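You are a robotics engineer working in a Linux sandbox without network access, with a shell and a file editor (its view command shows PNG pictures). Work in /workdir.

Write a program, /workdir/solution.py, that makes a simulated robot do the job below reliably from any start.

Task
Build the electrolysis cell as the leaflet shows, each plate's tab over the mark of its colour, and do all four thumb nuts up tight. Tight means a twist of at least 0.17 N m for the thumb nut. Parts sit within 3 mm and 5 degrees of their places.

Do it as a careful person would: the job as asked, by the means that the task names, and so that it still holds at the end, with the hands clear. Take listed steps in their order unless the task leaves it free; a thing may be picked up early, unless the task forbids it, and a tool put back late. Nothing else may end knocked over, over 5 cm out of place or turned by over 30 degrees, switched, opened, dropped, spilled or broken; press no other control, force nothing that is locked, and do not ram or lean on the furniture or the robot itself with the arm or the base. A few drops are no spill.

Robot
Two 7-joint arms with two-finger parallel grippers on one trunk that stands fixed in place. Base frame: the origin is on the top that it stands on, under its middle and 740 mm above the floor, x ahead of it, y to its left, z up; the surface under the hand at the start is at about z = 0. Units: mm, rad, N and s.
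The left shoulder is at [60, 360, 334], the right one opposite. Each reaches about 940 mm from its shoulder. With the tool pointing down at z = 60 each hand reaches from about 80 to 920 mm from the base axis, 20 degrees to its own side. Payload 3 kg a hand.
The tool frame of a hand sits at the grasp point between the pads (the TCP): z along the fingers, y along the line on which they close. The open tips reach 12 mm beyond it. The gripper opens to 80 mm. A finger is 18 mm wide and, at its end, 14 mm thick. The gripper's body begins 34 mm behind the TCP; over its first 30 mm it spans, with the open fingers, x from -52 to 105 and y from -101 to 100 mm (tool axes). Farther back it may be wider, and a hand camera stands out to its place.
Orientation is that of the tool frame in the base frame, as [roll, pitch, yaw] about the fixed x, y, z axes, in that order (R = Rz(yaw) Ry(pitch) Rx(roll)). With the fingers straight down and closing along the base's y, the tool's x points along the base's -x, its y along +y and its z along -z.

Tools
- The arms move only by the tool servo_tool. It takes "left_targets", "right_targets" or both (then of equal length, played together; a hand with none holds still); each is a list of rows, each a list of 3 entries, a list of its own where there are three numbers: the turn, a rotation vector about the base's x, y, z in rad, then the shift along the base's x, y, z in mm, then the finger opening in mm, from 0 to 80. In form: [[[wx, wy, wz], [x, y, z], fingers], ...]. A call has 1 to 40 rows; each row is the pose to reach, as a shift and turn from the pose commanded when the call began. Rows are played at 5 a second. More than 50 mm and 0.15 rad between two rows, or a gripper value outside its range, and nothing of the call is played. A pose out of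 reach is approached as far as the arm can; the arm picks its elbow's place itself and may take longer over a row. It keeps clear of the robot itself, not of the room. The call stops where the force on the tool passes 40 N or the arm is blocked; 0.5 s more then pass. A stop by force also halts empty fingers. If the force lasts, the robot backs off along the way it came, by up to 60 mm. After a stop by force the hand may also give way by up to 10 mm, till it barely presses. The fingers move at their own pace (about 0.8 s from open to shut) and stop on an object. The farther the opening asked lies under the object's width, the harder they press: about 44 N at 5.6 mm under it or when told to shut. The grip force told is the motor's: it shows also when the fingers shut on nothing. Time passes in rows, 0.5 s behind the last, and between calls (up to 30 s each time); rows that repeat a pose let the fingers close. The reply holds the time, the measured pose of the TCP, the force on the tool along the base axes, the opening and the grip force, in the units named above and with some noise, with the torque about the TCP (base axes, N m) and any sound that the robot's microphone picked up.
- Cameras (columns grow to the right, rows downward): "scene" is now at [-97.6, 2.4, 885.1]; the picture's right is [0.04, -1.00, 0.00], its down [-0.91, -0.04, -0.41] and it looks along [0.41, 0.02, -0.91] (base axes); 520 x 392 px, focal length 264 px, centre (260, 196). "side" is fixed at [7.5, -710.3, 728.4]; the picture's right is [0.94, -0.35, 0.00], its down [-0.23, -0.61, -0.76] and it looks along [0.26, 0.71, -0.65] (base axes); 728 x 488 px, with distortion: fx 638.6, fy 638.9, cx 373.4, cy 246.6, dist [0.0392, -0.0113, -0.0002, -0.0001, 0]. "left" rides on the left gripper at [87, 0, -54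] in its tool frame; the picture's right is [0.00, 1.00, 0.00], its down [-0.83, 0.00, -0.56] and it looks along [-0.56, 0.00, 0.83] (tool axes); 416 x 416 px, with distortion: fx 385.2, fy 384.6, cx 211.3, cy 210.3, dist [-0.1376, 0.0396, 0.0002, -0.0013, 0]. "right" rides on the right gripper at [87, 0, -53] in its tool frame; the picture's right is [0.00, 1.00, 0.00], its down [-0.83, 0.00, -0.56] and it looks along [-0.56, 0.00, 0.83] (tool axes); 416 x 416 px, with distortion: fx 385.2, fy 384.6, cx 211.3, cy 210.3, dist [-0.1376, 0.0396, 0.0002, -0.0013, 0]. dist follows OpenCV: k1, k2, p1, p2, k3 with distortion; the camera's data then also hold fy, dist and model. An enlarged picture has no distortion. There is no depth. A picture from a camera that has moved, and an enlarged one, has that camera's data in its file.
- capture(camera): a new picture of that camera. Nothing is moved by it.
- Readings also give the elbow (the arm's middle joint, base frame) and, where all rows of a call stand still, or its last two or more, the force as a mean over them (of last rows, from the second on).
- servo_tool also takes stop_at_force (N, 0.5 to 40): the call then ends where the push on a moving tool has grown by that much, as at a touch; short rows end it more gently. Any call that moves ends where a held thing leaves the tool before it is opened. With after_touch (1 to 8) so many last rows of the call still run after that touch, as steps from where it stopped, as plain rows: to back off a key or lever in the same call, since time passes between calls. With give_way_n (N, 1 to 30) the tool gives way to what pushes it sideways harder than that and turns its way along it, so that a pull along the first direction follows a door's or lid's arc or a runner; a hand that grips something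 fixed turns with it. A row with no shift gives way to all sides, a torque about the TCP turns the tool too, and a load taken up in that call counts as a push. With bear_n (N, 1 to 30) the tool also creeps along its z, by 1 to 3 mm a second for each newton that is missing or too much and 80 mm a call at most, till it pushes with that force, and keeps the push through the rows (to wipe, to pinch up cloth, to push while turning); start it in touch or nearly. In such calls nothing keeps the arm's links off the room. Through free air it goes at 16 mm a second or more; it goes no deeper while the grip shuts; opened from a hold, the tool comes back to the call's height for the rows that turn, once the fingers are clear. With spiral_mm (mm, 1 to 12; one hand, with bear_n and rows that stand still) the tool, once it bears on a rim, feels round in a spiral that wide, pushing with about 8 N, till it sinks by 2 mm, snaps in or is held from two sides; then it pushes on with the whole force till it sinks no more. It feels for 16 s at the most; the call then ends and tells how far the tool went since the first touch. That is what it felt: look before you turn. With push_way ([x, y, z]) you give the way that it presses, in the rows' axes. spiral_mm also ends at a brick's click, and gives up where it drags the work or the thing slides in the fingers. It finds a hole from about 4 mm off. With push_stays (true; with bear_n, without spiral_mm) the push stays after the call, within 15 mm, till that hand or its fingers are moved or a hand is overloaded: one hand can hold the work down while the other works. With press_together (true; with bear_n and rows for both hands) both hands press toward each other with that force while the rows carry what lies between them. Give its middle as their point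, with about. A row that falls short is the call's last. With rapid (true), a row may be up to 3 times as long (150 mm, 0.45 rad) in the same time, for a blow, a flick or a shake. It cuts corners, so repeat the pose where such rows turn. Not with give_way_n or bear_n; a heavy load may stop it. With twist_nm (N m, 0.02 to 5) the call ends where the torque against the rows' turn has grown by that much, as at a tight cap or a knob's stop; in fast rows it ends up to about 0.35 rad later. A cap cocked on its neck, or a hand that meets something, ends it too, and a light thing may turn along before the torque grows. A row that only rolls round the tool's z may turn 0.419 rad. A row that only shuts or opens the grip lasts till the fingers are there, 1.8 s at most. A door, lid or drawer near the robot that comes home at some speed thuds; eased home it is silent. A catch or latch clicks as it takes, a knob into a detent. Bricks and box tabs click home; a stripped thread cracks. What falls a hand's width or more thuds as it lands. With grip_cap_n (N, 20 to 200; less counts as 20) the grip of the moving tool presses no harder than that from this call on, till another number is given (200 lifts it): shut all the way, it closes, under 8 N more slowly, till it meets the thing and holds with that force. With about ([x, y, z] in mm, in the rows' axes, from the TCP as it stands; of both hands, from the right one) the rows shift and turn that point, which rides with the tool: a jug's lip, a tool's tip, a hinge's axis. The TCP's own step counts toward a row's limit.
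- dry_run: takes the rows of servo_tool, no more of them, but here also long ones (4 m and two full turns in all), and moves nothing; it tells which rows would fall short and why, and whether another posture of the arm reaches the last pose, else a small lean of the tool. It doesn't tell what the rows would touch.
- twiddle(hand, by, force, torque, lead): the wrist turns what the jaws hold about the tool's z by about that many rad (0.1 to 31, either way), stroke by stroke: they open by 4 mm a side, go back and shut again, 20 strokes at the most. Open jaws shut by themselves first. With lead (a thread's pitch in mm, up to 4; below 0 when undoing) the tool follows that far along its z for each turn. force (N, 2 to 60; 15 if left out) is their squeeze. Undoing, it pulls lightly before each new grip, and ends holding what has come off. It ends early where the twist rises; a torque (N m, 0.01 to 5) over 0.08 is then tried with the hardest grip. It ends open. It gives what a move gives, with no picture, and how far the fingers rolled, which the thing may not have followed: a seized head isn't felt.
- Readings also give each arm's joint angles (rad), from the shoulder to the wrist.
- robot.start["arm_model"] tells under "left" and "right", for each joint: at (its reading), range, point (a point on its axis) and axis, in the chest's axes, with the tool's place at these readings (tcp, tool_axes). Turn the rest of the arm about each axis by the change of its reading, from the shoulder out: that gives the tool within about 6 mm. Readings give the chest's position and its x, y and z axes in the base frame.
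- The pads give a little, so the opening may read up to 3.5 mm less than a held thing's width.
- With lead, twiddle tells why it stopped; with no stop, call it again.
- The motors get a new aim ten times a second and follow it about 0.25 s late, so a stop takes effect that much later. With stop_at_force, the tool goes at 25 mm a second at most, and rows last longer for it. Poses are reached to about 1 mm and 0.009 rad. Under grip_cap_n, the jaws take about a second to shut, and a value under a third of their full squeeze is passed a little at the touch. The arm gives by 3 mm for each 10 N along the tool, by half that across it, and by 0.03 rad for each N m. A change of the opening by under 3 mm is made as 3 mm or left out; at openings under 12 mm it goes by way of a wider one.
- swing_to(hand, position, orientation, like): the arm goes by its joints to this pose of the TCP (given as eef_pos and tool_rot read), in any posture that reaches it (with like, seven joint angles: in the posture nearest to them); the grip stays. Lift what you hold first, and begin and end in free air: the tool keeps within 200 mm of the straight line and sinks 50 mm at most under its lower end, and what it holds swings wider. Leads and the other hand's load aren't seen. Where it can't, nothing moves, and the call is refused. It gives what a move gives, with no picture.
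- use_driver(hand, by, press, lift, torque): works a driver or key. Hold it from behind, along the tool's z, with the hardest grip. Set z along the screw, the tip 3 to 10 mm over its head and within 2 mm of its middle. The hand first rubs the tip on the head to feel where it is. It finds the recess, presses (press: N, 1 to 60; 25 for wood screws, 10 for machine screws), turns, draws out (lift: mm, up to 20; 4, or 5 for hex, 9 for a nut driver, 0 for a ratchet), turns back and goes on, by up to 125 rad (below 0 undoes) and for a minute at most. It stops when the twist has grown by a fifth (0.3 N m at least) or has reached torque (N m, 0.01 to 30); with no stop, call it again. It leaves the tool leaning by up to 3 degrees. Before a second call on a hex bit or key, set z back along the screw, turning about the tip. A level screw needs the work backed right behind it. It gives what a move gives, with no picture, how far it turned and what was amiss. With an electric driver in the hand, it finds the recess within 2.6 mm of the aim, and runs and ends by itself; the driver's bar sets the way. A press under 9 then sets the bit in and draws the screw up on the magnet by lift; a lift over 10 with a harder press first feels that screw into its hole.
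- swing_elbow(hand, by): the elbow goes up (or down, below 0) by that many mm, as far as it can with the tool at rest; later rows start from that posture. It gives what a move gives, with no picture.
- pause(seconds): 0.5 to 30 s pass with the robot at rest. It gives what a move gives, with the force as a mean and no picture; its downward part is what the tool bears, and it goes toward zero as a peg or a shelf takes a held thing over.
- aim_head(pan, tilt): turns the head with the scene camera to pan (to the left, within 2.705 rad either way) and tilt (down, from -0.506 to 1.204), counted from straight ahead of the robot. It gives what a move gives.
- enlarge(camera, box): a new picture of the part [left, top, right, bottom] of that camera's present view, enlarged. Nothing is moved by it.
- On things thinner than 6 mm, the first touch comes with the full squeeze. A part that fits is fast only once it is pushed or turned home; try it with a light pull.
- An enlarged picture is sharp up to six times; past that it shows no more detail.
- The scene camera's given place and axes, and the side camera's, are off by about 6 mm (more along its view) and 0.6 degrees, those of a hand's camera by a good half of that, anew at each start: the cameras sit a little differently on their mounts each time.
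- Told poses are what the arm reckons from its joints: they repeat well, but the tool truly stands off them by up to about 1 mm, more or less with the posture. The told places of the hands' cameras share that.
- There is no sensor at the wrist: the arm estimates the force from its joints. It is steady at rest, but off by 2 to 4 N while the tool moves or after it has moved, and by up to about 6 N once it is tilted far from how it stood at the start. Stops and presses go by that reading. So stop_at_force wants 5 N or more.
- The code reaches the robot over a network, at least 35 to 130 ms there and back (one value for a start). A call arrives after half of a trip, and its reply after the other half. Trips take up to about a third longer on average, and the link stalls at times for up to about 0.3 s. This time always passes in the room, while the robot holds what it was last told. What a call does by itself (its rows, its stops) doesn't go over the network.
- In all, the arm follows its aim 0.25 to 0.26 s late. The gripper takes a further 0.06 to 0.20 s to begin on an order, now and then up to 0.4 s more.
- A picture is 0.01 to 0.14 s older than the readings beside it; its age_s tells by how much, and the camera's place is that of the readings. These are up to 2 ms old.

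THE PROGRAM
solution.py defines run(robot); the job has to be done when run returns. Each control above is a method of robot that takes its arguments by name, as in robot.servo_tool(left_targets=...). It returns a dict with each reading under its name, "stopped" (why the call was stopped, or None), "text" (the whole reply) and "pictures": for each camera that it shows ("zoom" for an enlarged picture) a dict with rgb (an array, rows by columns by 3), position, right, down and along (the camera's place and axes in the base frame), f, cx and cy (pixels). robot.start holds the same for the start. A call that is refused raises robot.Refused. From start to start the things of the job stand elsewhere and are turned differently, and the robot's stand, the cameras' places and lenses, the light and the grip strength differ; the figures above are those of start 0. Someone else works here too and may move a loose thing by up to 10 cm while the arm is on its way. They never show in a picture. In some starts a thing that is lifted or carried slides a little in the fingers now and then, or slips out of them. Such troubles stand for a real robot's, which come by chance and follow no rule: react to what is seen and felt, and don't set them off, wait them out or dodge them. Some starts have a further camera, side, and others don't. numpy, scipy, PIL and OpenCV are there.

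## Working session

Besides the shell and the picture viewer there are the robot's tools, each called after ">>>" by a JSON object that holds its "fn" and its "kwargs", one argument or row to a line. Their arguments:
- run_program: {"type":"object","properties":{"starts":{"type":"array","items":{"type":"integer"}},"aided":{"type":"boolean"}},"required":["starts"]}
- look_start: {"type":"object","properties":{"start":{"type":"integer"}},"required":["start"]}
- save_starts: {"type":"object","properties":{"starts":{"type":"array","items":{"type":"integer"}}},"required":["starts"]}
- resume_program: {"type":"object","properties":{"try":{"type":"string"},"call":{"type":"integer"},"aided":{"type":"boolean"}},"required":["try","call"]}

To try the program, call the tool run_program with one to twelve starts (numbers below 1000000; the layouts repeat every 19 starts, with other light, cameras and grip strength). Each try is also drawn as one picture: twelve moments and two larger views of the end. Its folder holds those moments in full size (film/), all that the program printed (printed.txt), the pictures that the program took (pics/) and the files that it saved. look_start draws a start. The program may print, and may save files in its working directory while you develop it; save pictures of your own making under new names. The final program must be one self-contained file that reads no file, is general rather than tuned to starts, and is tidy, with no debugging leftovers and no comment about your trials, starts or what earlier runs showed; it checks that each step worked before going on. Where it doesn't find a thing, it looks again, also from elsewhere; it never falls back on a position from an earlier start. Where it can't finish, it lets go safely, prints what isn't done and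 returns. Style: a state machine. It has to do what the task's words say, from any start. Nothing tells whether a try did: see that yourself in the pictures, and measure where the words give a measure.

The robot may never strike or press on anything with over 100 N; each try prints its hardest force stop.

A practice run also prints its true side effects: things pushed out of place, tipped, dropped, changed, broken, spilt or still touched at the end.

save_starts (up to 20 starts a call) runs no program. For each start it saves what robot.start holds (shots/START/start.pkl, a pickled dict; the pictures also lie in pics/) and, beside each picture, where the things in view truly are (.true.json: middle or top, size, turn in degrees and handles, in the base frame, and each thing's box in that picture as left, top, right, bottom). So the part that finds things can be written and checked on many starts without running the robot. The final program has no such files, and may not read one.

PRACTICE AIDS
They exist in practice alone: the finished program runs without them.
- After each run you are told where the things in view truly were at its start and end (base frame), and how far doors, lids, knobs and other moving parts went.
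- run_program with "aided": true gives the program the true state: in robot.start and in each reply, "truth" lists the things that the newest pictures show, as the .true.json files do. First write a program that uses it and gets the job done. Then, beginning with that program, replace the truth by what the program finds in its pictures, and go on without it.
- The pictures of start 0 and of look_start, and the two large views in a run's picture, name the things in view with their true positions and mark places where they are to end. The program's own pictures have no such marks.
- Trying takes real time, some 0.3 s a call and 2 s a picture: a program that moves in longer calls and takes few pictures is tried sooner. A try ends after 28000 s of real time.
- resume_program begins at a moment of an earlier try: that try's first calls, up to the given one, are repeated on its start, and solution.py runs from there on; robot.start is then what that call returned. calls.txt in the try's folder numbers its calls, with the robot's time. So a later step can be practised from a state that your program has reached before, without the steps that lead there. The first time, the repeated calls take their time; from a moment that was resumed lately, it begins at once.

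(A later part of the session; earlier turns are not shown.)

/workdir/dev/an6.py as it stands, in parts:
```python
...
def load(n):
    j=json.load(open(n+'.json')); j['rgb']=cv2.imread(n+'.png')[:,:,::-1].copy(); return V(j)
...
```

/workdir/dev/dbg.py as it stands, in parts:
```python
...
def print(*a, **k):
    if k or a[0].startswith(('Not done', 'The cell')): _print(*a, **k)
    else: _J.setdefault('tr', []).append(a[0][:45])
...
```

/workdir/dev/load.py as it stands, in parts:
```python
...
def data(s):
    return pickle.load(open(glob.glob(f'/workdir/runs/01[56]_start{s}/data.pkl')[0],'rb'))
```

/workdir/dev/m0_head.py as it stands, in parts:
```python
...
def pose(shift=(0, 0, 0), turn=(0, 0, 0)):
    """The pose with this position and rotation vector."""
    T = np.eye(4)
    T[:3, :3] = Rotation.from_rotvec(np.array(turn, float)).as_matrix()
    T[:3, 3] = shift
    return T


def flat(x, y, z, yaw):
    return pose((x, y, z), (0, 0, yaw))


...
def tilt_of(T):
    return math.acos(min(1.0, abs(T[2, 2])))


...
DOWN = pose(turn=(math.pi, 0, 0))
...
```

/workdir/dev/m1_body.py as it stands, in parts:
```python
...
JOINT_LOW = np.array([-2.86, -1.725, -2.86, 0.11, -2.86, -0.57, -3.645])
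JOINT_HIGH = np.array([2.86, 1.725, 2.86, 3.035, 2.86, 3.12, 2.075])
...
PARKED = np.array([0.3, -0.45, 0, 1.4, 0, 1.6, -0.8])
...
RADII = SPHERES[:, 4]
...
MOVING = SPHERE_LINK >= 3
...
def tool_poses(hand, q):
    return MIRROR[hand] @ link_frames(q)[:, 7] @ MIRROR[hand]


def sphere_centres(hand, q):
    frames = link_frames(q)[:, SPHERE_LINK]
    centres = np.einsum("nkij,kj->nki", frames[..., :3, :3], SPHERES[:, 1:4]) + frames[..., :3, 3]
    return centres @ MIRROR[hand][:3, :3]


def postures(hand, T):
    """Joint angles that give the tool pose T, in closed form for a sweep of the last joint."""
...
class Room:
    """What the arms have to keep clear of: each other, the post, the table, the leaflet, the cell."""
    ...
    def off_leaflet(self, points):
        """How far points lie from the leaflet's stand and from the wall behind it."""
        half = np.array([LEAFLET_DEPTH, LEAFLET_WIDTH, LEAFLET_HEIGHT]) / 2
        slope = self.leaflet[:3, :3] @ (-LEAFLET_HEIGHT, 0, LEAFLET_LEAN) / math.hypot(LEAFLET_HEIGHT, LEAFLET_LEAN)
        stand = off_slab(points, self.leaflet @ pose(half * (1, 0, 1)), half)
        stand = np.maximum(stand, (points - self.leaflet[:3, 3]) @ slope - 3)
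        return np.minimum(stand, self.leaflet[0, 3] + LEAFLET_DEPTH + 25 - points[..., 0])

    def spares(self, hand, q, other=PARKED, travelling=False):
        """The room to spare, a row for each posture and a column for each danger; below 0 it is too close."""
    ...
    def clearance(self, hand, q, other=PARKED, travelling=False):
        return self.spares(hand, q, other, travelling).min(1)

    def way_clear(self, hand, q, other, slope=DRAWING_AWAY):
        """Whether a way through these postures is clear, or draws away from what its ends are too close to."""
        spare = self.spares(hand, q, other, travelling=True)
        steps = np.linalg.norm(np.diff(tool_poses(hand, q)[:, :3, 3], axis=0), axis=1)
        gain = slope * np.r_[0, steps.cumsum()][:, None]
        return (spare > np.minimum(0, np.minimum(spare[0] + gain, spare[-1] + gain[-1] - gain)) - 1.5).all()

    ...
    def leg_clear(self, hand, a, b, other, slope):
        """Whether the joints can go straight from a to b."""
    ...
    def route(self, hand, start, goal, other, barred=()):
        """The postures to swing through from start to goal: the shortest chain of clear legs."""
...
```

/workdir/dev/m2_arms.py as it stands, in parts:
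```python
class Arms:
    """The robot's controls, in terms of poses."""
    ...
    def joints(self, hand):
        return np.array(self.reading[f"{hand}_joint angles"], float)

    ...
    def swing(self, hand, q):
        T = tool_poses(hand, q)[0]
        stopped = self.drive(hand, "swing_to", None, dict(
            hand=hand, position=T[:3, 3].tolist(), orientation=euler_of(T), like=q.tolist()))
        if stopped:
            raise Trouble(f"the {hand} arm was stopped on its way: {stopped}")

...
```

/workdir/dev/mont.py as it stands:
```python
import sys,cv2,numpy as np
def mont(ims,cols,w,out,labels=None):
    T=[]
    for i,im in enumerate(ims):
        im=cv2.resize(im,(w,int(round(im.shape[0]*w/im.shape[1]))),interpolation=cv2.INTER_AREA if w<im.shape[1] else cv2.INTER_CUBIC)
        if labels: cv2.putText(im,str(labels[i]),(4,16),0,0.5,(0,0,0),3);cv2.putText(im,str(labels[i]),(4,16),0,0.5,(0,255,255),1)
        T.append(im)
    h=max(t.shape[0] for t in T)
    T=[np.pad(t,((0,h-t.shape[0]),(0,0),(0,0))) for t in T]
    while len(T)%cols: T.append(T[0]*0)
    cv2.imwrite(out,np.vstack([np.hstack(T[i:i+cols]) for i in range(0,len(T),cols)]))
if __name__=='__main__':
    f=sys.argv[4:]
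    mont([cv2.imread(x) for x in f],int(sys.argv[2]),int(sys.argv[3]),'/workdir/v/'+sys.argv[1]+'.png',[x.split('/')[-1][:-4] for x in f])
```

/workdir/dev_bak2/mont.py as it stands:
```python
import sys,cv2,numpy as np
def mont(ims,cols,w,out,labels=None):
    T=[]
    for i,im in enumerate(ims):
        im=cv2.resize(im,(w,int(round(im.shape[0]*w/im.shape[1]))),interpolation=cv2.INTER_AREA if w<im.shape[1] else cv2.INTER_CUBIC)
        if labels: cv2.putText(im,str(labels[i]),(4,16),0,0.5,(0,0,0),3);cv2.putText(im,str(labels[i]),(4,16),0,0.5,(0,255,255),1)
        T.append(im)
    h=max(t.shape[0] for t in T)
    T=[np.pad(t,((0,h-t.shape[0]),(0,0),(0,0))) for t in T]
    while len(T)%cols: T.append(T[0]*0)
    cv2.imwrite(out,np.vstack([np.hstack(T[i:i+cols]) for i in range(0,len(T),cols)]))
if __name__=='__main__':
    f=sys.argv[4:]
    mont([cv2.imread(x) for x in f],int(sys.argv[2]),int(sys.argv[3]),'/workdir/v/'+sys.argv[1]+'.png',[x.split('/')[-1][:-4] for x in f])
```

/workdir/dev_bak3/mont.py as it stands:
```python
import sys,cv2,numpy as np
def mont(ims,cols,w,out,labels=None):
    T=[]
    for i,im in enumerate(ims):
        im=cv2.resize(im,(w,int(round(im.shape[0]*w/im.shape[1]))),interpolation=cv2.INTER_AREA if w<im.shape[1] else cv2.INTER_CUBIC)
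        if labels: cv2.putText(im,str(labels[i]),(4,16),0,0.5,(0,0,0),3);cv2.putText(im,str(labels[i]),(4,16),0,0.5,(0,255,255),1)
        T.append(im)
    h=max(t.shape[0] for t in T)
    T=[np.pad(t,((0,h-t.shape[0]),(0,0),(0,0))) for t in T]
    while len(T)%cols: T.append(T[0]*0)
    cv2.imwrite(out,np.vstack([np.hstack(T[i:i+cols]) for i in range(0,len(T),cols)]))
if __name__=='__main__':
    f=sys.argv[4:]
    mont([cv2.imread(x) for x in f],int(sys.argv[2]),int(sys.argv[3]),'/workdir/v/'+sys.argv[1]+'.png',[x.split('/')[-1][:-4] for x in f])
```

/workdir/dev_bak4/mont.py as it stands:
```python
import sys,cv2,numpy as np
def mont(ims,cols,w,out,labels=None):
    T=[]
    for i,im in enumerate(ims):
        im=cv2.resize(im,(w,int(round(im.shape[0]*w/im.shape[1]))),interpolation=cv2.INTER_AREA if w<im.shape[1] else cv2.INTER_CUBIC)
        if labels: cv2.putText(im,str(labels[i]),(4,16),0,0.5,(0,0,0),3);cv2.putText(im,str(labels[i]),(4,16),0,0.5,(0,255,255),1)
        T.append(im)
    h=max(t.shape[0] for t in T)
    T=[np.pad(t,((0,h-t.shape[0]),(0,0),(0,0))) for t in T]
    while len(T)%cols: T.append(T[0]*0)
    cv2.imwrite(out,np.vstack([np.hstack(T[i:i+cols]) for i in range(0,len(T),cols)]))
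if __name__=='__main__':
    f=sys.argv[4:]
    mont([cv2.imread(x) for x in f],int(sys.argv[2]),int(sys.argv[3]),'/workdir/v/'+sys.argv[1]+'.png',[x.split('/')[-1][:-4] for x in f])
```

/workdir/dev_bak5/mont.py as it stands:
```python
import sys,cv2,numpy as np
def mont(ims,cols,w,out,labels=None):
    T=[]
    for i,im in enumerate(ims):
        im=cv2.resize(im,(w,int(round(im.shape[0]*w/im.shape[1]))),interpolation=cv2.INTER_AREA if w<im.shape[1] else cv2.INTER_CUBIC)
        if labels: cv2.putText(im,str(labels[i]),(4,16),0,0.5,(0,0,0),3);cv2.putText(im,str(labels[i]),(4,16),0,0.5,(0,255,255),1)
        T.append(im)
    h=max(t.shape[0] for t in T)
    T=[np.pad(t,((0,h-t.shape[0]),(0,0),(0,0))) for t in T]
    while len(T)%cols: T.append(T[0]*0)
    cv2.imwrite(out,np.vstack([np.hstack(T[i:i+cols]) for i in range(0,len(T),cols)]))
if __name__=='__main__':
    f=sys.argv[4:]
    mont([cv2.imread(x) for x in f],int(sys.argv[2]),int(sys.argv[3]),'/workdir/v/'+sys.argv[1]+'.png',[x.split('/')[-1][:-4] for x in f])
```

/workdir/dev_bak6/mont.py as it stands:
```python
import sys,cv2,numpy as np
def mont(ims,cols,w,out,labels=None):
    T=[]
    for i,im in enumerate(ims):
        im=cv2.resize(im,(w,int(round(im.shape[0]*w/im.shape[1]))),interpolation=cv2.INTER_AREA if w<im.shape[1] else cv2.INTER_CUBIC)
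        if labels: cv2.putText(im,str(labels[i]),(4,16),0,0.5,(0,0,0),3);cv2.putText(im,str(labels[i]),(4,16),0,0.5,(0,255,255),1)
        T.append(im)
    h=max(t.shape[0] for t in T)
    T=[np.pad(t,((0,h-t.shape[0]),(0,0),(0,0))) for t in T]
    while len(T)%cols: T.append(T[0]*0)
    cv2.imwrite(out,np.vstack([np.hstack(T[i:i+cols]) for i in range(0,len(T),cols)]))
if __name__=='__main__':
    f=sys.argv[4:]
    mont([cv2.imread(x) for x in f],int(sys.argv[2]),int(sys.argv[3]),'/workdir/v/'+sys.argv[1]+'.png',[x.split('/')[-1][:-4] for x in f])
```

```bash
cd /workdir/dev; cat > x1.py <<'EOF'
def run(robot):
    np.set_printoptions(precision=2, suppress=True, linewidth=200)
    F=open('log.txt','w')
    room = Room(); arms = Arms(robot, room); hand='left'
    room.cell=flat(215,36,0,math.radians(-164)); room.leaflet=flat(558-96.5,43,0,0.03)
    q0 = arms.joints(hand); other=arms.joints('right'); print('q', q0, 'other', other, file=F)
    def metrics(a,b):
        q=np.linspace(a,b,40); sp=room.spares(hand,q,other,True); T=tool_poses(hand,q); t=T[:,:3,3]; chord=np.linspace(t[0],t[-1],60)
        return 'end %s spare %s dev %.0f sink %.0f tilt %.0f' % (t[-1].round(), sp[:,:5].min(0).round(), np.linalg.norm(t[:,None]-chord,axis=2).min(1).max(), min(t[0,2],t[-1,2])-t[:,2].min(), max(math.degrees(tilt_of(x)) for x in T))
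    def tr(q, label):
        a=arms.joints(hand)
        try: arms.swing(hand, q); print(label, 'ok ', q, metrics(a,q), 'dq %.2f' % abs(arms.joints(hand)-q).max(), file=F, flush=True); return True
        except Refusal as e: print(label, 'REF', q, metrics(a,q), file=F, flush=True); return False
    goal=np.array([0.99,-0.16,0.15,2.87,0.11,0.42,1.3]); barred=[]; refs=[]
    for k in range(8):
        rt=room.route(hand,q0,goal,other,barred)
        barred.append((q0,rt[0]))
        if tr(rt[0], f'leg{k}'): tr(q0,' back')
        else: refs.append(rt[0])
    for g in refs[:3]:
        for s in (0.85,0.7,0.55,0.4,0.25):
            if tr(q0+s*(g-q0), f' s{s}'):
                tr(q0,' back'); break
EOF
cat m0_head.py m1_body.py m2_arms.py x1.py > ../solution.py
```

```text
(no output)
```

>>> {"fn": "resume_program", "kwargs": {
  "try": "035_start81",
  "call": 129
}}

```text
start 81: the program ran to its end; ended at 209 s after 17 calls; force stops 0; side effects: pem membrane is still touched; picture: runs/037_start81/film.png
truly, at the start (base frame, mm): cell base middle [215.0, 36.0, 40.0], turned -164.0 degrees; cell gasket middle [213.0, 399.0, 20.0], turned -88.0 degrees; anode plate middle [330.0, 257.0, 20.0], turned -94.0 degrees; membrane frame middle [321.0, 400.0, 20.0], turned -77.0 degrees; cathode plate middle [229.0, 274.0, 20.0], turned -93.0 degrees; cell gasket middle [405.0, 245.0, 20.0], turned -90.0 degrees; top cell block middle [200.0, -217.0, 9.0], turned -124.0 degrees; clamp bar middle [355.0, -196.0, 18.0], turned -91.0 degrees; clamp bar middle [340.0, -239.0, 18.0], turned -96.0 degrees; thumb nut middle [344.0, -283.0, 12.0], turned 85.0 degrees; thumb nut middle [65.0, -63.0, 8.0], turned 10.0 degrees; thumb nut middle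 [358.0, -82.0, 9.0], turned 29.0 degrees; thumb nut middle [510.0, -231.0, 8.0], turned 152.0 degrees; leaflet middle [558.0, 43.0, 133.0], turned -88.0 degrees
truly, at the end (base frame, mm): cell base middle [215.0, 36.0, 40.0], turned -164.0 degrees; cell gasket middle [213.0, 399.0, 20.0], turned -88.0 degrees; anode plate middle [226.0, 39.0, 35.0], turned -165.0 degrees; membrane frame middle [327.0, 310.0, 142.0], turned -65.0 degrees; cathode plate middle [229.0, 274.0, 20.0], turned -93.0 degrees; cell gasket middle [216.0, 36.0, 32.0], turned -164.0 degrees; top cell block middle [200.0, -217.0, 9.0], turned -124.0 degrees; clamp bar middle [355.0, -196.0, 18.0], turned -91.0 degrees; clamp bar middle [340.0, -239.0, 18.0], turned -96.0 degrees; thumb nut middle [344.0, -283.0, 12.0], turned 85.0 degrees; thumb nut middle [65.0, -63.0, 8.0], turned 10.0 degrees; thumb nut middle [358.0, -82.0, 9.0], turned 29.0 degrees; thumb nut middle [510.0, -231.0, 8.0], turned 152.0 degrees; leaflet middle [558.0, 43.0, 133.0], turned -88.0 degrees
```

```bash
cat /workdir/runs/037_start81/log.txt
```

```text
q [ 1.63  0.61 -1.68  2.71  0.95  1.53  1.  ] other [ 0.3  -0.45  0.    1.4   0.    1.61 -0.79]
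leg0 REF [ 1.   -0.15  0.    2.2   0.    1.1   1.  ] end [330. -60. 347.] spare [ 77. 196. 156. 150.   1.] dev 82 sink 28 tilt 49
leg1 REF [ 1.   -0.15  0.    2.2   0.    1.1   1.3 ] end [330. -60. 347.] spare [ 77. 188. 156. 150.   2.] dev 82 sink 28 tilt 49
leg2 REF [ 0.6  -0.15  0.    2.2   0.    1.1   1.  ] end [472.  78. 347.] spare [ 77. 299. 156. 150.   1.] dev 70 sink 28 tilt 49
leg3 REF [ 0.6  -0.15  0.    2.2   0.    1.1   1.3 ] end [472.  78. 347.] spare [ 77. 299. 156. 150.   2.] dev 70 sink 28 tilt 49
leg4 REF [-0.5  -0.15  0.    2.2   0.    1.1   1.  ] end [498. 599. 347.] spare [ 77. 346. 156. 150.   1.] dev 70 sink 28 tilt 49
leg5 REF [-0.5  -0.15  0.    2.2   0.    1.1   1.3 ] end [498. 599. 347.] spare [ 77. 346. 156. 150.   2.] dev 70 sink 28 tilt 49
leg6 REF [-1.2  -0.15  0.    2.2   0.    1.1   1.  ] end [241. 825. 347.] spare [ 77. 346. 156. 150.   1.] dev 111 sink 28 tilt 49
leg7 REF [-1.2  -0.15  0.    2.2   0.    1.1   1.3 ] end [241. 825. 347.] spare [ 77. 346. 156. 150.   2.] dev 111 sink 28 tilt 49
 s0.85 REF [ 1.09 -0.04 -0.25  2.28  0.14  1.16  1.  ] end [346.   5. 257.] spare [ 77. 250. 156. 150.   1.] dev 62 sink 28 tilt 49
 s0.7 ok  [ 1.19  0.08 -0.51  2.35  0.29  1.23  1.  ] end [345.  75. 189.] spare [ 77. 307. 156. 150.   1.] dev 45 sink 28 tilt 49 dq 0.05
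 back ok  [ 1.63  0.61 -1.68  2.71  0.95  1.53  1.  ] end [328. 311. 146.] spare [ 77. 307. 156. 148.  -1.] dev 47 sink 29 tilt 49 dq 0.01
 s0.85 REF [ 1.09 -0.04 -0.25  2.28  0.14  1.16  1.25] end [346.   5. 257.] spare [ 76. 240. 154. 150.   1.] dev 63 sink 29 tilt 49
 s0.7 ok  [ 1.19  0.08 -0.51  2.35  0.29  1.23  1.21] end [345.  75. 189.] spare [ 76. 302. 154. 150.   1.] dev 46 sink 29 tilt 49 dq 0.08
 back ok  [ 1.63  0.61 -1.68  2.71  0.95  1.53  1.  ] end [328. 311. 146.] spare [ 77. 302. 156. 155.   5.] dev 41 sink 25 tilt 48 dq 0.00
 s0.85 REF [ 0.75 -0.04 -0.25  2.28  0.14  1.16  1.  ] end [448. 121. 257.] spare [ 77. 345. 156. 150.   0.] dev 56 sink 28 tilt 49
 s0.7 ok  [ 0.91  0.08 -0.51  2.35  0.29  1.23  1.  ] end [412. 164. 189.] spare [ 77. 345. 156. 150.   0.] dev 43 sink 28 tilt 49 dq 0.07
 back ok  [ 1.63  0.61 -1.68  2.71  0.95  1.53  1.  ] end [328. 311. 146.] spare [ 77. 346. 156. 155.   4.] dev 40 sink 25 tilt 48 dq 0.00
```

```bash
cd /workdir/dev; cat > x1.py <<'EOF'
import pickle
def run(robot):
    room = Room(); arms = Arms(robot, room); hand='left'
    room.cell=flat(215,36,0,math.radians(-164)); room.leaflet=flat(558-96.5,43,0,0.03)
    other=arms.joints('right'); rng=np.random.default_rng(1); data=[]
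    def sample(q0):
        while True:
            u=rng.random()
            if u<0.4:
                g=np.clip(rng.normal(q0,0.55),JOINT_LOW+.1,JOINT_HIGH-.1)
                if tilt_of(tool_poses(hand,g)[0])>1.0 or tool_poses(hand,g)[0][2,2]>0 or tool_poses(hand,g)[0][2,3]>500: continue
            else:
                T=flat(rng.uniform(130,500),rng.uniform(-150,520),rng.uniform(120,350),rng.uniform(-4,4))@DOWN@pose(turn=(0,rng.uniform(-.5,.5),0))
                qs=postures(hand,T); qs=qs[abs(qs[:,4])<1.9]
                if not len(qs): continue
                g=qs[rng.integers(len(qs))]
            if abs(g[2])>2 or abs(g[4])>1.9: continue
            q=np.linspace(q0,g,40)
            if room.clearance(hand,g[None],other,True)[0]>5 and room.way_clear(hand,q,other): return g
    for k in range(260):
        a=arms.joints(hand); g=sample(a); t0=arms.reading['clock']
        try: arms.swing(hand,g); ok=1
        except Refusal as e: ok=0; why=str(e)
        except Trouble as e: ok=2
        data.append((a,g,ok,arms.joints(hand),arms.reading['clock']-t0,why if ok==0 else ''))
        pickle.dump(data,open('data.pkl','wb'))
    print(np.bincount([d[2] for d in data]))
EOF
cat m0_head.py m1_body.py m2_arms.py x1.py > ../solution.py
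```

```text
(no output)
```

>>> {"fn": "resume_program", "kwargs": {
  "try": "035_start81",
  "call": 129
}}

```text
start 81: the program ran to its end; ended at 1046 s after 260 calls; force stops 0; side effects: pem membrane is still touched; picture: runs/038_start81/film.png
truly, at the start (base frame, mm): cell base middle [215.0, 36.0, 40.0], turned -164.0 degrees; cell gasket middle [213.0, 399.0, 20.0], turned -88.0 degrees; anode plate middle [330.0, 257.0, 20.0], turned -94.0 degrees; membrane frame middle [321.0, 400.0, 20.0], turned -77.0 degrees; cathode plate middle [229.0, 274.0, 20.0], turned -93.0 degrees; cell gasket middle [405.0, 245.0, 20.0], turned -90.0 degrees; top cell block middle [200.0, -217.0, 9.0], turned -124.0 degrees; clamp bar middle [355.0, -196.0, 18.0], turned -91.0 degrees; clamp bar middle [340.0, -239.0, 18.0], turned -96.0 degrees; thumb nut middle [344.0, -283.0, 12.0], turned 85.0 degrees; thumb nut middle [65.0, -63.0, 8.0], turned 10.0 degrees; thumb nut middle [358.0, -82.0, 9.0], turned 29.0 degrees; thumb nut middle [510.0, -231.0, 8.0], turned 152.0 degrees; leaflet middle [558.0, 43.0, 133.0], turned -88.0 degrees
truly, at the end (base frame, mm): cell base middle [215.0, 36.0, 40.0], turned -164.0 degrees; cell gasket middle [213.0, 399.0, 20.0], turned -88.0 degrees; anode plate middle [226.0, 39.0, 35.0], turned -165.0 degrees; membrane frame middle [308.0, -102.0, 313.0], turned 162.0 degrees; cathode plate middle [229.0, 274.0, 20.0], turned -93.0 degrees; cell gasket middle [216.0, 36.0, 32.0], turned -164.0 degrees; top cell block middle [200.0, -217.0, 9.0], turned -124.0 degrees; clamp bar middle [355.0, -196.0, 18.0], turned -91.0 degrees; clamp bar middle [340.0, -239.0, 18.0], turned -96.0 degrees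; thumb nut middle [344.0, -283.0, 12.0], turned 85.0 degrees; thumb nut middle [65.0, -63.0, 8.0], turned 10.0 degrees; thumb nut middle [358.0, -82.0, 9.0], turned 29.0 degrees; thumb nut middle [510.0, -231.0, 8.0], turned 152.0 degrees; leaflet middle [558.0, 43.0, 133.0], turned -88.0 degrees
[ 34 226]
```

```bash
cd /workdir/dev; cat > t44.py <<'EOF'
from lib import *
data=pickle.load(open('/workdir/runs/038_start81/data.pkl','rb'))
room=Room(); hand='left'
rows=[]
for a,g,ok,e,dt,why in data:
    q=np.linspace(a,g,60); T=tool_poses(hand,q); t=T[:,:3,3]; chord=np.linspace(t[0],t[-1],200)
    dev=np.linalg.norm(t[:,None]-chord,axis=2).min(1).max()
    sink=min(t[0,2],t[-1,2])-t[:,2].min()
    line=np.linspace(t[0],t[-1],60)
    below=(line[:,2]-t[:,2]).max(); dev2=np.linalg.norm(t-line,axis=1).max()
    c=sphere_centres(hand,q); low=(c[:,MOVING,2]-RADII[MOVING]).min(1)
    rows.append((ok,dev,sink,below,dev2,min(low[0],low[-1])-low.min(),room.spares(hand,q)[:,:3].min(),abs(e-g).max() if ok else -1,abs(g-a).max(),dt))
R=np.array(rows); print(set(d[5] for d in data))
print('ok dev sink below dev2 lowsink spare dq len dt')
np.set_printoptions(precision=1)
print(R[R[:,0]==0][:,1:9])
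ok=R[R[:,0]==1]
print('accepted pct'); print(np.percentile(ok,[50,80,90,95,100],axis=0)); print('dq>0.15',(ok[:,7]>0.15).sum())
ex=ok[ok[:,7]<0.1]; print(np.percentile(ex,[50,80,90,95,100],axis=0))
print(ok[ok[:,7]>0.15][:,1:9][:25])
EOF
python3 t44.py
```

```text
{'', 'swing_to was refused: it found no way there; nothing moved'}
ok dev sink below dev2 lowsink spare dq len dt
[[ 85.3  14.6  42.6  99.7  35.4  45.9  -1.    2.3]
 [ 67.1  23.7  61.6  75.5  23.3  77.   -1.    3.5]
 [ 41.3  10.8  53.3  58.4   9.9  77.   -1.    0.8]
 [ 57.1   4.5  39.4  79.1  15.1  12.2  -1.    2.1]
 [ 26.1   0.   44.9  89.3   3.5  30.7  -1.    2. ]
 [ 36.6   0.    0.   36.9   0.   67.8  -1.    1.8]
 [102.5  63.4 114.  126.9  29.3  32.5  -1.    1.2]
 [ 29.8   1.6  30.7  32.7   9.3  31.6  -1.    4.8]
 [ 58.   47.5  57.3  58.3  52.9   3.7  -1.    4.9]
 [ 57.5  31.1  44.   74.2  52.8 101.7  -1.    4.3]
 [153.2 148.5 150.2 155.3 136.7  27.8  -1.    2.1]
 [ 38.2   0.5  22.5  38.2   4.4 119.9  -1.    1. ]
 [137.3   0.   73.8 171.3   0.   23.6  -1.    4.3]
 [ 48.5   0.    0.   48.6   0.   23.8  -1.    1. ]
 [116.6  41.3  64.9 143.3  66.8   5.3  -1.    1.9]
 [173.1 111.8 146.2 192.3 183.5   9.   -1.    2.6]
 [ 47.8  34.1  37.   48.8  19.3  49.3  -1.    1. ]
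 [ 27.8   0.   16.3  27.9   0.   73.   -1.    0.6]
 [  5.9   0.    0.    5.9   0.   96.6  -1.    1.1]
 [ 16.7   0.    0.   42.3   0.   89.1  -1.    1.6]
 [ 13.3   0.    0.   17.9   0.    5.1  -1.    2.9]
 [ 50.4   0.    0.   53.8   0.    5.7  -1.    2.4]
 [ 20.    0.   15.8  20.1   0.   46.4  -1.    4. ]
 [ 98.8  93.8  94.6 115.3  68.   90.5  -1.    1.8]
 [160.9 150.5 155.7 177.2 141.3  27.7  -1.    2.1]
 [139.  126.7 137.1 139.1  96.4  83.4  -1.    1.4]
 [129.9  67.8 134.  141.1  83.6  59.2  -1.    1.6]
 [ 53.4  11.6  49.6  65.4   8.   58.3  -1.    1.4]
 [ 61.8   0.    5.3  61.9   0.   64.6  -1.    4.8]
 [ 25.6   0.    0.   27.    0.  145.3  -1.    0.9]
 [ 48.9  11.6  48.7  50.3  32.7  95.1  -1.    2.1]
 [128.3   1.8   6.3 134.    0.   37.8  -1.    2.1]
 [182.  148.4 176.6 182.9 180.2  46.9  -1.    5.1]
 [141.3  31.3  54.6 145.5  29.5  15.3  -1.    4.1]]
accepted pct
[[  1.   44.8   0.    0.   49.9   0.   47.8   0.    1.6   3.3]
 [  1.  107.6   0.   13.3 110.7   0.   77.6   0.1   3.2   5.5]
 [  1.  146.1   6.6  25.5 163.    3.3  89.3   0.1   3.9   6.4]
 [  1.  190.2  24.2  39.2 210.6  25.9  98.9   0.1   4.5   7. ]
 [  1.  389.4  93.4 112.4 389.9 129.6 138.5   0.5   5.4   9.1]]
dq>0.15 3
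[[  1.   44.1   0.    0.   49.3   0.   47.8   0.    1.7   3.3]
 [  1.  109.7   0.   13.2 112.    0.   77.7   0.1   3.2   5.7]
 [  1.  149.8   7.   26.  166.    3.3  89.    0.1   3.9   6.4]
 [  1.  194.5  27.1  40.9 215.4  30.7  98.5   0.1   4.5   6.9]
 [  1.  389.4  93.4 112.4 389.9 129.6 138.5   0.1   5.3   9.1]]
[[41.8  0.  14.1 45.   0.  93.4  0.2  0.6]
 [19.2  0.   9.2 20.9  0.  77.1  0.5  0.7]
 [87.2  0.   0.  97.7  0.  24.3  0.2  1.7]]
```

```bash
cd /workdir/dev; cat >> t44.py <<'EOF'
print('=====')
np.set_printoptions(precision=2)
for n,((a,g,ok,e,dt,why),r) in enumerate(zip(data,R)):
    if not ok and r[2]<45:
        Ta,Tg=tool_poses(hand,np.array([a,g]))
        q=np.linspace(a,g,60); T=tool_poses(hand,q)
        print(n,a,g,Ta[:3,3].round(),Tg[:3,3].round(),'tilt',round(math.degrees(tilt_of(Ta))),round(math.degrees(tilt_of(Tg))),round(max(math.degrees(math.acos(-x[2,2])) for x in T)),'sink',r[2].round())
EOF
python3 t44.py | sed -n '/=====/,$p'
```

```text
=====
0 [ 1.63  0.61 -1.68  2.71  0.95  1.53  1.  ] [-0.1  -1.16  0.57  2.76  0.65  1.66  0.65] [328. 311. 146.] [234. 175. 346.] tilt 43 13 75 sink 15.0
1 [ 1.63  0.61 -1.68  2.71  0.95  1.53  1.  ] [-0.24 -0.6   1.08  2.26  0.8   1.55 -2.49] [328. 311. 146.] [232. -42. 343.] tilt 43 22 67 sink 24.0
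2 [ 1.63  0.61 -1.68  2.71  0.95  1.53  1.  ] [ 1.43 -0.05 -0.93  2.34  0.49  1.06  0.92] [328. 311. 146.] [430.  79. 245.] tilt 43 28 44 sink 11.0
7 [ 2.2   0.49 -1.38  2.6   0.3   1.06  1.31] [ 0.5  -1.6  -0.64  3.02 -0.97  1.61  1.31] [317. 174. 118.] [287. 465. 317.] tilt 34 19 43 sink 4.0
8 [ 2.2   0.49 -1.38  2.6   0.3   1.06  1.31] [ 0.97 -1.52 -1.01  2.76 -1.3   1.42  0.73] [317. 174. 118.] [427. 445. 328.] tilt 34 23 37 sink 0.0
9 [ 2.2   0.49 -1.38  2.6   0.3   1.06  1.31] [ 1.45 -0.22 -1.63  2.56 -0.55  0.75 -0.54] [317. 174. 118.] [474. 435. 151.] tilt 34 10 34 sink 0.0
16 [ 2.28  0.15 -0.93  2.34  0.61  0.78  1.21] [ 2.52  0.58 -1.49  1.99  0.42  1.59 -3.61] [ 138. -143.  195.] [235. -78. 289.] tilt 17 26 26 sink 2.0
27 [ 1.39 -1.4  -1.5   2.5  -0.96  1.29  1.16] [ 1.77  0.5  -1.81  2.44  0.62  1.11 -3.15] [462. 338. 199.] [487. 354. 226.] tilt 28 10 35 sink 31.0
43 [-0.53 -0.39  1.14  2.23  0.45  1.99  0.11] [-0.65  0.04  1.62  2.25 -0.1   1.22 -0.92] [260. 101. 340.] [325.  -3. 248.] tilt 50 19 50 sink 0.0
46 [-0.15 -0.89  1.34  2.98  1.02  0.6  -2.67] [ 2.74  0.31 -1.85  2.22  0.32  1.03  1.61] [315. 154. 177.] [361. -52. 304.] tilt 21 1 32 sink 0.0
64 [-0.19 -0.35 -0.28  2.99 -1.05  0.07 -2.18] [-0.97  0.19 -0.11  2.28 -0.89 -0.31 -1.15] [416. 447. 196.] [454. 855. 303.] tilt 26 51 51 sink 0.0
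75 [ 2.28 -1.42 -0.57  2.94 -0.32  1.36  1.2 ] [ 2.1   0.48 -1.57  2.24  1.    1.11  1.15] [ -0. 135. 354.] [460.  13. 256.] tilt 19 22 48 sink 41.0
82 [ 2.77 -0.38 -1.55  2.55  0.02  0.66 -1.74] [ 2.25  0.67 -1.81  2.71  0.9   0.87 -1.03] [156. -75. 180.] [418. 240. 175.] tilt 23 1 23 sink 34.0
83 [ 2.77 -0.38 -1.55  2.55  0.02  0.66 -1.74] [ 2.76  0.05 -1.44  1.92 -0.4   1.16 -2.13] [156. -75. 180.] [ 258. -184.  405.] tilt 23 24 24 sink 0.0
84 [ 2.77 -0.38 -1.55  2.55  0.02  0.66 -1.74] [ 1.96  0.07 -0.88  2.3  -1.03  1.03 -1.82] [156. -75. 180.] [401. -40. 268.] tilt 23 50 50 sink 0.0
100 [ 2.77 -0.55 -1.63  2.35 -0.23  0.66  1.97] [ 2.09  0.12 -1.32  1.97  0.2   1.33  0.35] [ 243. -133.  234.] [409. -32. 342.] tilt 24 12 24 sink 0.0
109 [-0.33 -0.88  0.35  3.    0.76  0.89 -1.39] [ 1.21 -0.89 -0.53  3.03 -1.08  0.87  1.5 ] [372. 334. 272.] [315. 162. 259.] tilt 22 28 28 sink 0.0
125 [ 0.82 -0.65  0.28  2.81  0.02  1.35 -0.39] [ 2.33 -1.35 -0.7   2.99 -1.11  1.68  2.04] [190. 154. 261.] [147. 109. 287.] tilt 24 27 27 sink 0.0
137 [ 0.36 -0.38  0.82  2.93  0.31  1.27 -2.43] [ 1.12 -0.33 -0.13  2.6  -0.72  0.74  1.54] [127. 209. 145.] [344.   8. 294.] tilt 43 28 43 sink 0.0
212 [ 1.87  0.31 -1.19  2.73  0.68  0.31  0.04] [ 0.44 -0.43  0.14  2.85  0.79  0.45 -1.26] [413. 174.  99.] [398. 141. 248.] tilt 6 26 26 sink 12.0
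215 [ 2.11 -0.28 -1.43  2.8   0.48  0.09  1.84] [ 1.85 -0.64 -1.05  2.47 -0.66  0.9  -2.95] [378.  76. 150.] [400.  40. 316.] tilt 25 12 27 sink 0.0
223 [ 0.36 -0.54 -1.68  2.08  0.18  0.47 -2.35] [ 0.13  0.31 -1.49  1.95  0.23  1.35 -2.52] [194. 997. 365.] [221. 863. 343.] tilt 46 11 46 sink 0.0
233 [ 2.52 -0.17 -1.78  2.21  0.16  0.29 -0.64] [ 1.54 -0.66 -1.14  2.56 -0.15  1.01  1.46] [533. -63. 349.] [401. 155. 270.] tilt 36 27 36 sink 12.0
241 [ 0.48 -1.31 -0.73  2.77 -0.72  1.56  0.3 ] [ 2.54 -0.72 -1.27  2.29 -1.11  1.17  1.5 ] [307. 486. 343.] [327. -88. 318.] tilt 2 20 20 sink 2.0
245 [-1.58 -1.36  0.84  2.93  1.72  1.31  1.8 ] [ 2.5   0.24 -1.56  2.45  0.04  0.76  1.88] [397. 546. 365.] [355.   2. 196.] tilt 52 13 59 sink 31.0
```

```bash
cd /workdir/dev; python3 - <<'EOF'
import pickle, numpy as np
data=pickle.load(open('/workdir/runs/038_start81/data.pkl','rb'))
idx=[0,1,2,7,9,16,43,46,64,82,83,84,100,109,125,137,212,215,223,233]
pairs=[(np.round(data[i][0],3).tolist(),np.round(data[i][1],3).tolist()) for i in idx]
open('x1.py','w').write('PAIRS=%r\n'%pairs+'''
def run(robot):
    np.set_printoptions(precision=2, suppress=True, linewidth=200)
    F=open('log.txt','w')
    room = Room(); arms = Arms(robot, room); hand='left'
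    room.cell=flat(215,36,0,math.radians(-164)); room.leaflet=flat(558-96.5,43,0,0.03)
    other=arms.joints('right')
    def along(goal):
        out=[]
        for _ in range(10):
            start=arms.joints(hand)
            for share in (1,0.7,0.5,0.35,0.2,0.1):
                try: arms.swing(hand,start+share*(goal-start)); break
                except Refusal: pass
            else:
                out.append('STUCK'); break
            out.append('%.2f(left %.2f)'%(share,abs(arms.joints(hand)-goal).max()))
            if share==1: break
        return out
    for a,g in PAIRS:
        a,g=np.array(a),np.array(g)
        try:
            for stop in room.route(hand,arms.joints(hand),a,other):
                o=along(stop)
                if len(o)>1: print('  on the way',stop,o,file=F,flush=True)
            print(g,'off %.2f'%abs(arms.joints(hand)-a).max(),along(g),file=F,flush=True)
        except Trouble as e: print(e,file=F)
''')
EOF
cat m0_head.py m1_body.py m2_arms.py x1.py > ../solution.py
```

```text
(no output)
```

>>> {"fn": "resume_program", "kwargs": {
  "try": "035_start81",
  "call": 129
}}

```text
start 81: the program ran to its end; ended at 408 s after 142 calls; force stops 0; side effects: pem membrane is still touched; pressed on electrolysis table sign with the arm or base; picture: runs/039_start81/film.png
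truly, at the start (base frame, mm): cell base middle [215.0, 36.0, 40.0], turned -164.0 degrees; cell gasket middle [213.0, 399.0, 20.0], turned -88.0 degrees; anode plate middle [330.0, 257.0, 20.0], turned -94.0 degrees; membrane frame middle [321.0, 400.0, 20.0], turned -77.0 degrees; cathode plate middle [229.0, 274.0, 20.0], turned -93.0 degrees; cell gasket middle [405.0, 245.0, 20.0], turned -90.0 degrees; top cell block middle [200.0, -217.0, 9.0], turned -124.0 degrees; clamp bar middle [355.0, -196.0, 18.0], turned -91.0 degrees; clamp bar middle [340.0, -239.0, 18.0], turned -96.0 degrees; thumb nut middle [344.0, -283.0, 12.0], turned 85.0 degrees; thumb nut middle [65.0, -63.0, 8.0], turned 10.0 degrees; thumb nut middle [358.0, -82.0, 9.0], turned 29.0 degrees; thumb nut middle [510.0, -231.0, 8.0], turned 152.0 degrees; leaflet middle [558.0, 43.0, 133.0], turned -88.0 degrees
truly, at the end (base frame, mm): cell base middle [215.0, 36.0, 40.0], turned -164.0 degrees; cell gasket middle [213.0, 399.0, 20.0], turned -88.0 degrees; anode plate middle [226.0, 39.0, 35.0], turned -165.0 degrees; membrane frame middle [400.0, 154.0, 267.0], turned -132.0 degrees; cathode plate middle [229.0, 274.0, 20.0], turned -93.0 degrees; cell gasket middle [216.0, 36.0, 32.0], turned -164.0 degrees; top cell block middle [200.0, -217.0, 9.0], turned -124.0 degrees; clamp bar middle [355.0, -196.0, 18.0], turned -91.0 degrees; clamp bar middle [340.0, -239.0, 18.0], turned -96.0 degrees; thumb nut middle [344.0, -283.0, 12.0], turned 85.0 degrees; thumb nut middle [65.0, -63.0, 8.0], turned 10.0 degrees; thumb nut middle [358.0, -82.0, 9.0], turned 29.0 degrees; thumb nut middle [510.0, -231.0, 8.0], turned 152.0 degrees; leaflet middle [558.0, 43.0, 133.0], turned -88.0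 degrees
```

```bash
cat /workdir/runs/039_start81/log.txt
```

```text
[-0.1  -1.16  0.57  2.76  0.66  1.66  0.66] off 0.00 ['0.20(left 1.76)', '1.00(left 0.02)']
  on the way [ 1.63  0.61 -1.68  2.71  0.95  1.53  1.  ] ['0.70(left 0.82)', '1.00(left 0.01)']
[-0.24 -0.6   1.08  2.26  0.8   1.55 -2.49] off 0.01 ['0.20(left 2.82)', '1.00(left 0.07)']
  on the way [ 1.63  0.61 -1.68  2.71  0.95  1.53  1.  ] ['0.70(left 1.02)', '1.00(left 0.01)']
[ 1.43 -0.05 -0.93  2.34  0.49  1.06  0.92] off 0.01 ['0.70(left 0.18)', '1.00(left 0.07)']
[ 0.5  -1.6  -0.64  3.02 -0.97  1.61  1.31] off 0.01 ['0.35(left 1.39)', '1.00(left 0.01)']
  on the way [ 2.2   0.49 -1.38  2.6   0.3   1.06  1.31] ['0.70(left 0.62)', '1.00(left 0.01)']
[ 1.45 -0.22 -1.63  2.56 -0.55  0.75 -0.54] off 0.01 ['0.50(left 0.93)', '0.70(left 0.26)', '1.00(left 0.01)']
[ 2.52  0.58 -1.49  1.99  0.42  1.59 -3.61] off 0.09 ['0.70(left 1.51)', '1.00(left 0.11)']
  on the way [-0.45 -0.57  0.85  2.27  0.3   2.16 -0.13] ['0.70(left 1.02)', '1.00(left 0.04)']
[-0.65  0.04  1.62  2.25 -0.1   1.22 -0.93] off 0.02 ['0.70(left 0.34)', '1.00(left 0.04)']
  on the way [-0.15 -0.89  1.34  2.98  1.02  0.6  -2.67] ['0.35(left 1.20)', '1.00(left 0.08)']
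[ 2.74  0.31 -1.85  2.23  0.32  1.03  1.61] off 0.08 ['0.70(left 1.27)', '0.70(left 0.38)', '1.00(left 0.07)']
  on the way [ 2.27 -0.08 -1.23  2.18  0.78  0.41  0.59] ['0.70(left 0.31)', '1.00(left 0.08)']
the left arm was stopped on its way: stopped (left hand): the arm was blocked (hand on something outside); the commanded pose is now the measured one
[ 2.25  0.67 -1.81  2.71  0.9   0.87 -1.03] off 0.01 ['0.35(left 0.73)', '0.35(left 0.46)', '1.00(left 0.01)']
  on the way [ 2.77 -0.38 -1.55  2.55  0.02  0.66 -1.74] ['0.50(left 0.55)', '0.50(left 0.28)', '1.00(left 0.02)']
[ 2.76  0.05 -1.44  1.92 -0.4   1.16 -2.13] off 0.02 ['0.70(left 0.19)', '1.00(left 0.22)']
  on the way [ 2.77 -0.38 -1.55  2.55  0.02  0.66 -1.74] ['0.70(left 0.19)', '1.00(left 0.02)']
[ 1.96  0.07 -0.88  2.3  -1.03  1.03 -1.82] off 0.02 ['0.70(left 0.31)', '1.00(left 0.04)']
  on the way [ 2.77 -0.55 -1.63  2.35 -0.23  0.66  1.97] ['0.50(left 1.95)', '0.70(left 0.63)', '1.00(left 0.06)']
[ 2.09  0.12 -1.32  1.97  0.2   1.33  0.35] off 0.06 ['0.50(left 0.74)', '1.00(left 0.09)']
[ 1.21 -0.89 -0.53  3.03 -1.08  0.86  1.5 ] off 0.03 ['0.35(left 1.87)', '0.50(left 0.96)', '1.00(left 0.01)']
[ 2.33 -1.35 -0.7   2.99 -1.11  1.68  2.04] off 0.00 ['0.70(left 0.68)', '1.00(left 0.01)']
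  on the way [ 0.36 -0.38  0.82  2.93  0.31  1.27 -2.43] ['0.50(left 2.22)', '0.50(left 1.11)', '1.00(left 0.02)']
[ 1.12 -0.33 -0.14  2.6  -0.72  0.73  1.54] off 0.02 ['0.50(left 1.99)', '1.00(left 0.05)']
[ 0.44 -0.43  0.14  2.85  0.79  0.45 -1.26] off 0.05 ['0.70(left 0.41)', '1.00(left 0.02)']
[ 1.85 -0.64 -1.05  2.47 -0.66  0.9  -2.95] off 0.05 ['1.00(left 0.02)']
[ 0.14  0.31 -1.49  1.95  0.23  1.35 -2.52] off 0.02 ['0.50(left 0.47)', '1.00(left 0.07)']
[ 1.54 -0.66 -1.14  2.56 -0.15  1.01  1.46] off 0.04 ['0.70(left 0.67)', '1.00(left 0.07)']
```

```bash
cd /workdir/dev; cat > t45.py <<'EOF'
from lib import *
data=pickle.load(open('/workdir/runs/038_start81/data.pkl','rb'))
room=Room(); hand='left'
room.cell=flat(215,36,0,math.radians(-164)); room.leaflet=flat(558-96.5,43,0,0.03)
s=data[46][1]; a=np.round(data[64][0],3)
rt=room.route(hand,s,a,PARKED)
p=s
for b in rt+[data[64][1]]:
    q=np.linspace(p,b,50); c=sphere_centres(hand,q)
    t=tool_poses(hand,q)[:,:3,3]; chord=np.linspace(t[0],t[-1],100)
    off=(room.off_leaflet(c)-RADII)
    print(b,t[-1].round(),'leaflet gap',off.min().round(),np.unravel_index(off.argmin(),off.shape),'dev',np.linalg.norm(t[:,None]-chord,axis=2).min(1).max().round(),'sink',(min(t[0,2],t[-1,2])-t[:,2].min()).round(),'self',room.spares(hand,q)[:,:3].min(0).round())
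    p=b
EOF
python3 t45.py; grep -c . /workdir/runs/039_start81/calls.txt; sed -n '160,172p' /workdir/runs/039_start81/calls.txt
```

```text
[ 2.23  0.3  -1.31  1.86  0.29  1.23  1.74] [ 361. -141.  364.] leaflet gap 194.0 (np.int64(0), np.int64(44)) dev 2.0 sink 0.0 self [132. 146. 113.]
[ 0.16 -0.66 -0.2   3.01 -0.71  0.44 -2.17] [416. 357. 256.] leaflet gap 53.0 (np.int64(28), np.int64(36)) dev 109.0 sink 1.0 self [ 29. 146. 113.]
[-0.19 -0.35 -0.28  2.99 -1.05  0.07 -2.18] [416. 447. 196.] leaflet gap 123.0 (np.int64(49), np.int64(36)) dev 9.0 sink 0.0 self [ 24. 499. 224.]
[-0.97  0.19 -0.11  2.28 -0.89 -0.31 -1.15] [454. 855. 303.] leaflet gap 112.0 (np.int64(3), np.int64(36)) dev 48.0 sink 0.0 self [ 24. 500. 242.]
210
160 274.7 s swing_to
161 277.3 s swing_to
162 278.6 s swing_to
163 281.1 s swing_to
164 282.4 s swing_to
165 286.2 s swing_to
166 289.8 s swing_to
167 291.4 s swing_to
168 293.0 s swing_to
169 294.6 s swing_to
170 296.6 s swing_to
171 298.0 s swing_to
172 299.2 s swing_to
```

```bash
cd /workdir/dev; cat > t45.py <<'EOF'
from lib import *
data=pickle.load(open('/workdir/runs/038_start81/data.pkl','rb'))
room=Room(); hand='left'
room.cell=flat(215,36,0,math.radians(-164)); room.leaflet=flat(558-96.5,43,0,0.03)
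a=np.round(data[64][0],3)
w=np.array([2.27,-0.08,-1.23,2.18,0.78,0.41,0.59])
def leg(p,b):
    q=np.linspace(p,b,50); c=sphere_centres(hand,q)
    t=tool_poses(hand,q)[:,:3,3]; chord=np.linspace(t[0],t[-1],100)
    off=(room.off_leaflet(c)-RADII); k=np.unravel_index(off.argmin(),off.shape)
    print(b,t[0].round(),t[-1].round(),'leaflet gap',off.min().round(),k,t[k[0]].round(),'dev',np.linalg.norm(t[:,None]-chord,axis=2).min(1).max().round(),'sink',(min(t[0,2],t[-1,2])-t[:,2].min()).round(),'self',room.spares(hand,q)[:,:3].min(0).round(), room.leg_clear(hand,p,b,PARKED,0.15))
leg(w,a)
rng=np.random.default_rng(0)
for k in range(12):
    s=data[46][1]+np.array([1,0,-1,0,0,0,0])*rng.uniform(-.08,.08)+rng.normal(0,.01,7)
    rt=room.route(hand,s,a,PARKED)
    if abs(rt[0]-w).max()<0.15:
        print('route',len(rt)); p=s
        for b in rt: leg(p,b); p=b
EOF
python3 t45.py; sed -n '130,160p' /workdir/runs/039_start81/calls.txt | awk '{printf "%s ",$2}'; ls /workdir/runs/039_start81/film
```

```text
[-0.19 -0.35 -0.28  2.99 -1.05  0.07 -2.18] [ 379. -180.  385.] [416. 447. 196.] leaflet gap 53.0 (np.int64(26), np.int64(38)) [550. 217. 276.] dev 152.0 sink 0.0 self [ 24. 192. 227.] False
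187.3 189.3 193.5 197.2 199.5 201.9 208.4 214.1 216.8 219.0 220.3 222.5 225.4 228.4 231.8 234.0 236.2 238.0 239.3 241.2 244.3 249.7 252.4 257.7 260.0 261.2 263.2 264.4 266.2 268.6 274.7 00_184s.png
01_197s.png
02_220s.png
03_234s.png
04_250s.png
05_277s.png
06_293s.png
07_327s.png
08_347s.png
09_366s.png
10_407s.png
11_408s.png
```

```bash
cd /workdir/dev; python3 - <<'EOF'
import cv2,glob
from mont import mont
fs=sorted(glob.glob('/workdir/runs/039_start81/film/*.png'))
mont([cv2.imread(f) for f in fs[3:9]],3,520,'/workdir/v/a.png',[f.split('/')[-1] for f in fs[3:9]])
EOF
```

```text
(no output)
```

View /workdir/v/a.png

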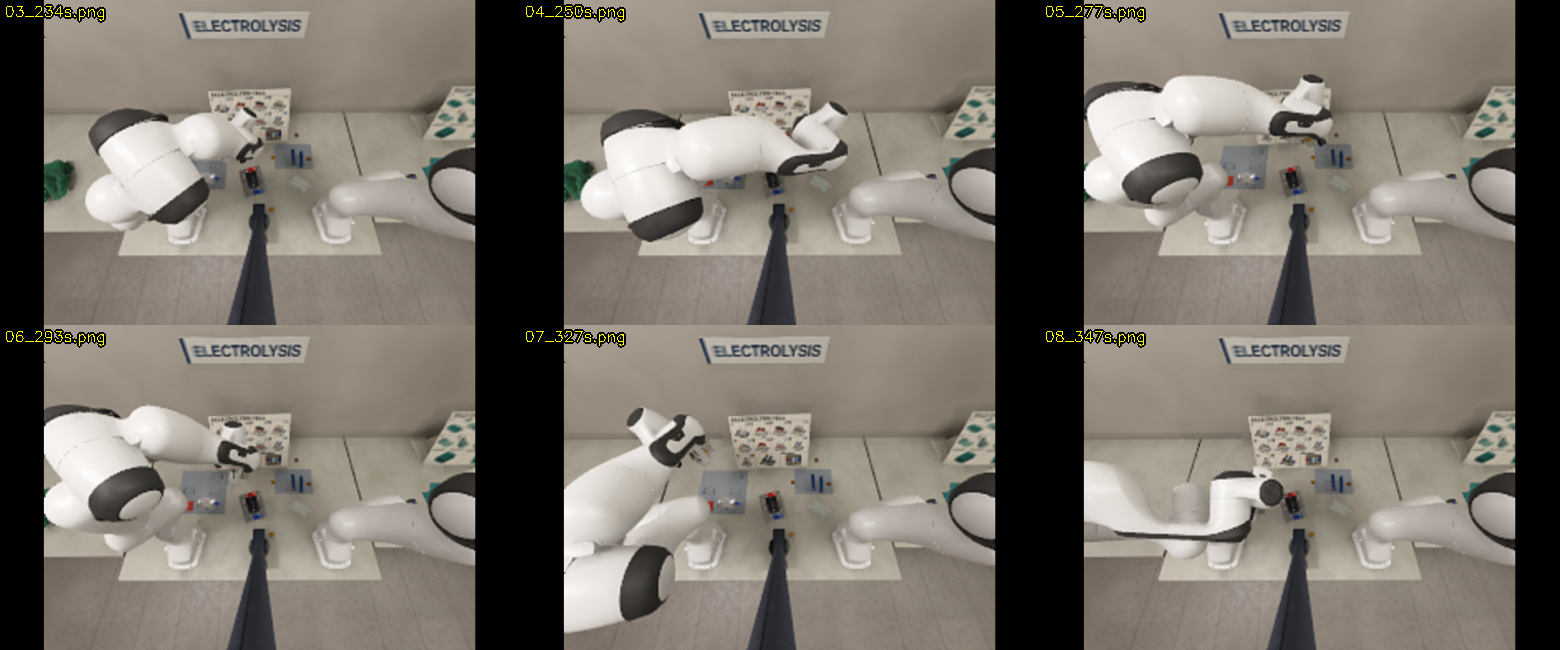

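```bash
cd /workdir/dev; ls /workdir/shots | tr '\n' ' '; ls /workdir/shots/*/pics/*side.png | wc -l; python3 - <<'EOF'
import cv2,glob
a=cv2.imread('/workdir/shots/0/pics/000_scene.png'); b=cv2.imread('/workdir/shots/0/pics/000_side.png')
a=cv2.resize(a,None,fx=2,fy=2,interpolation=cv2.INTER_CUBIC)[:488]
cv2.imwrite('/workdir/v/a.png',cv2.hconcat([a,b]))
EOF
```

```text
0 1 10 11 12 13 14 15 16 17 18 2 3 4 5 6 7 8 9 19
```

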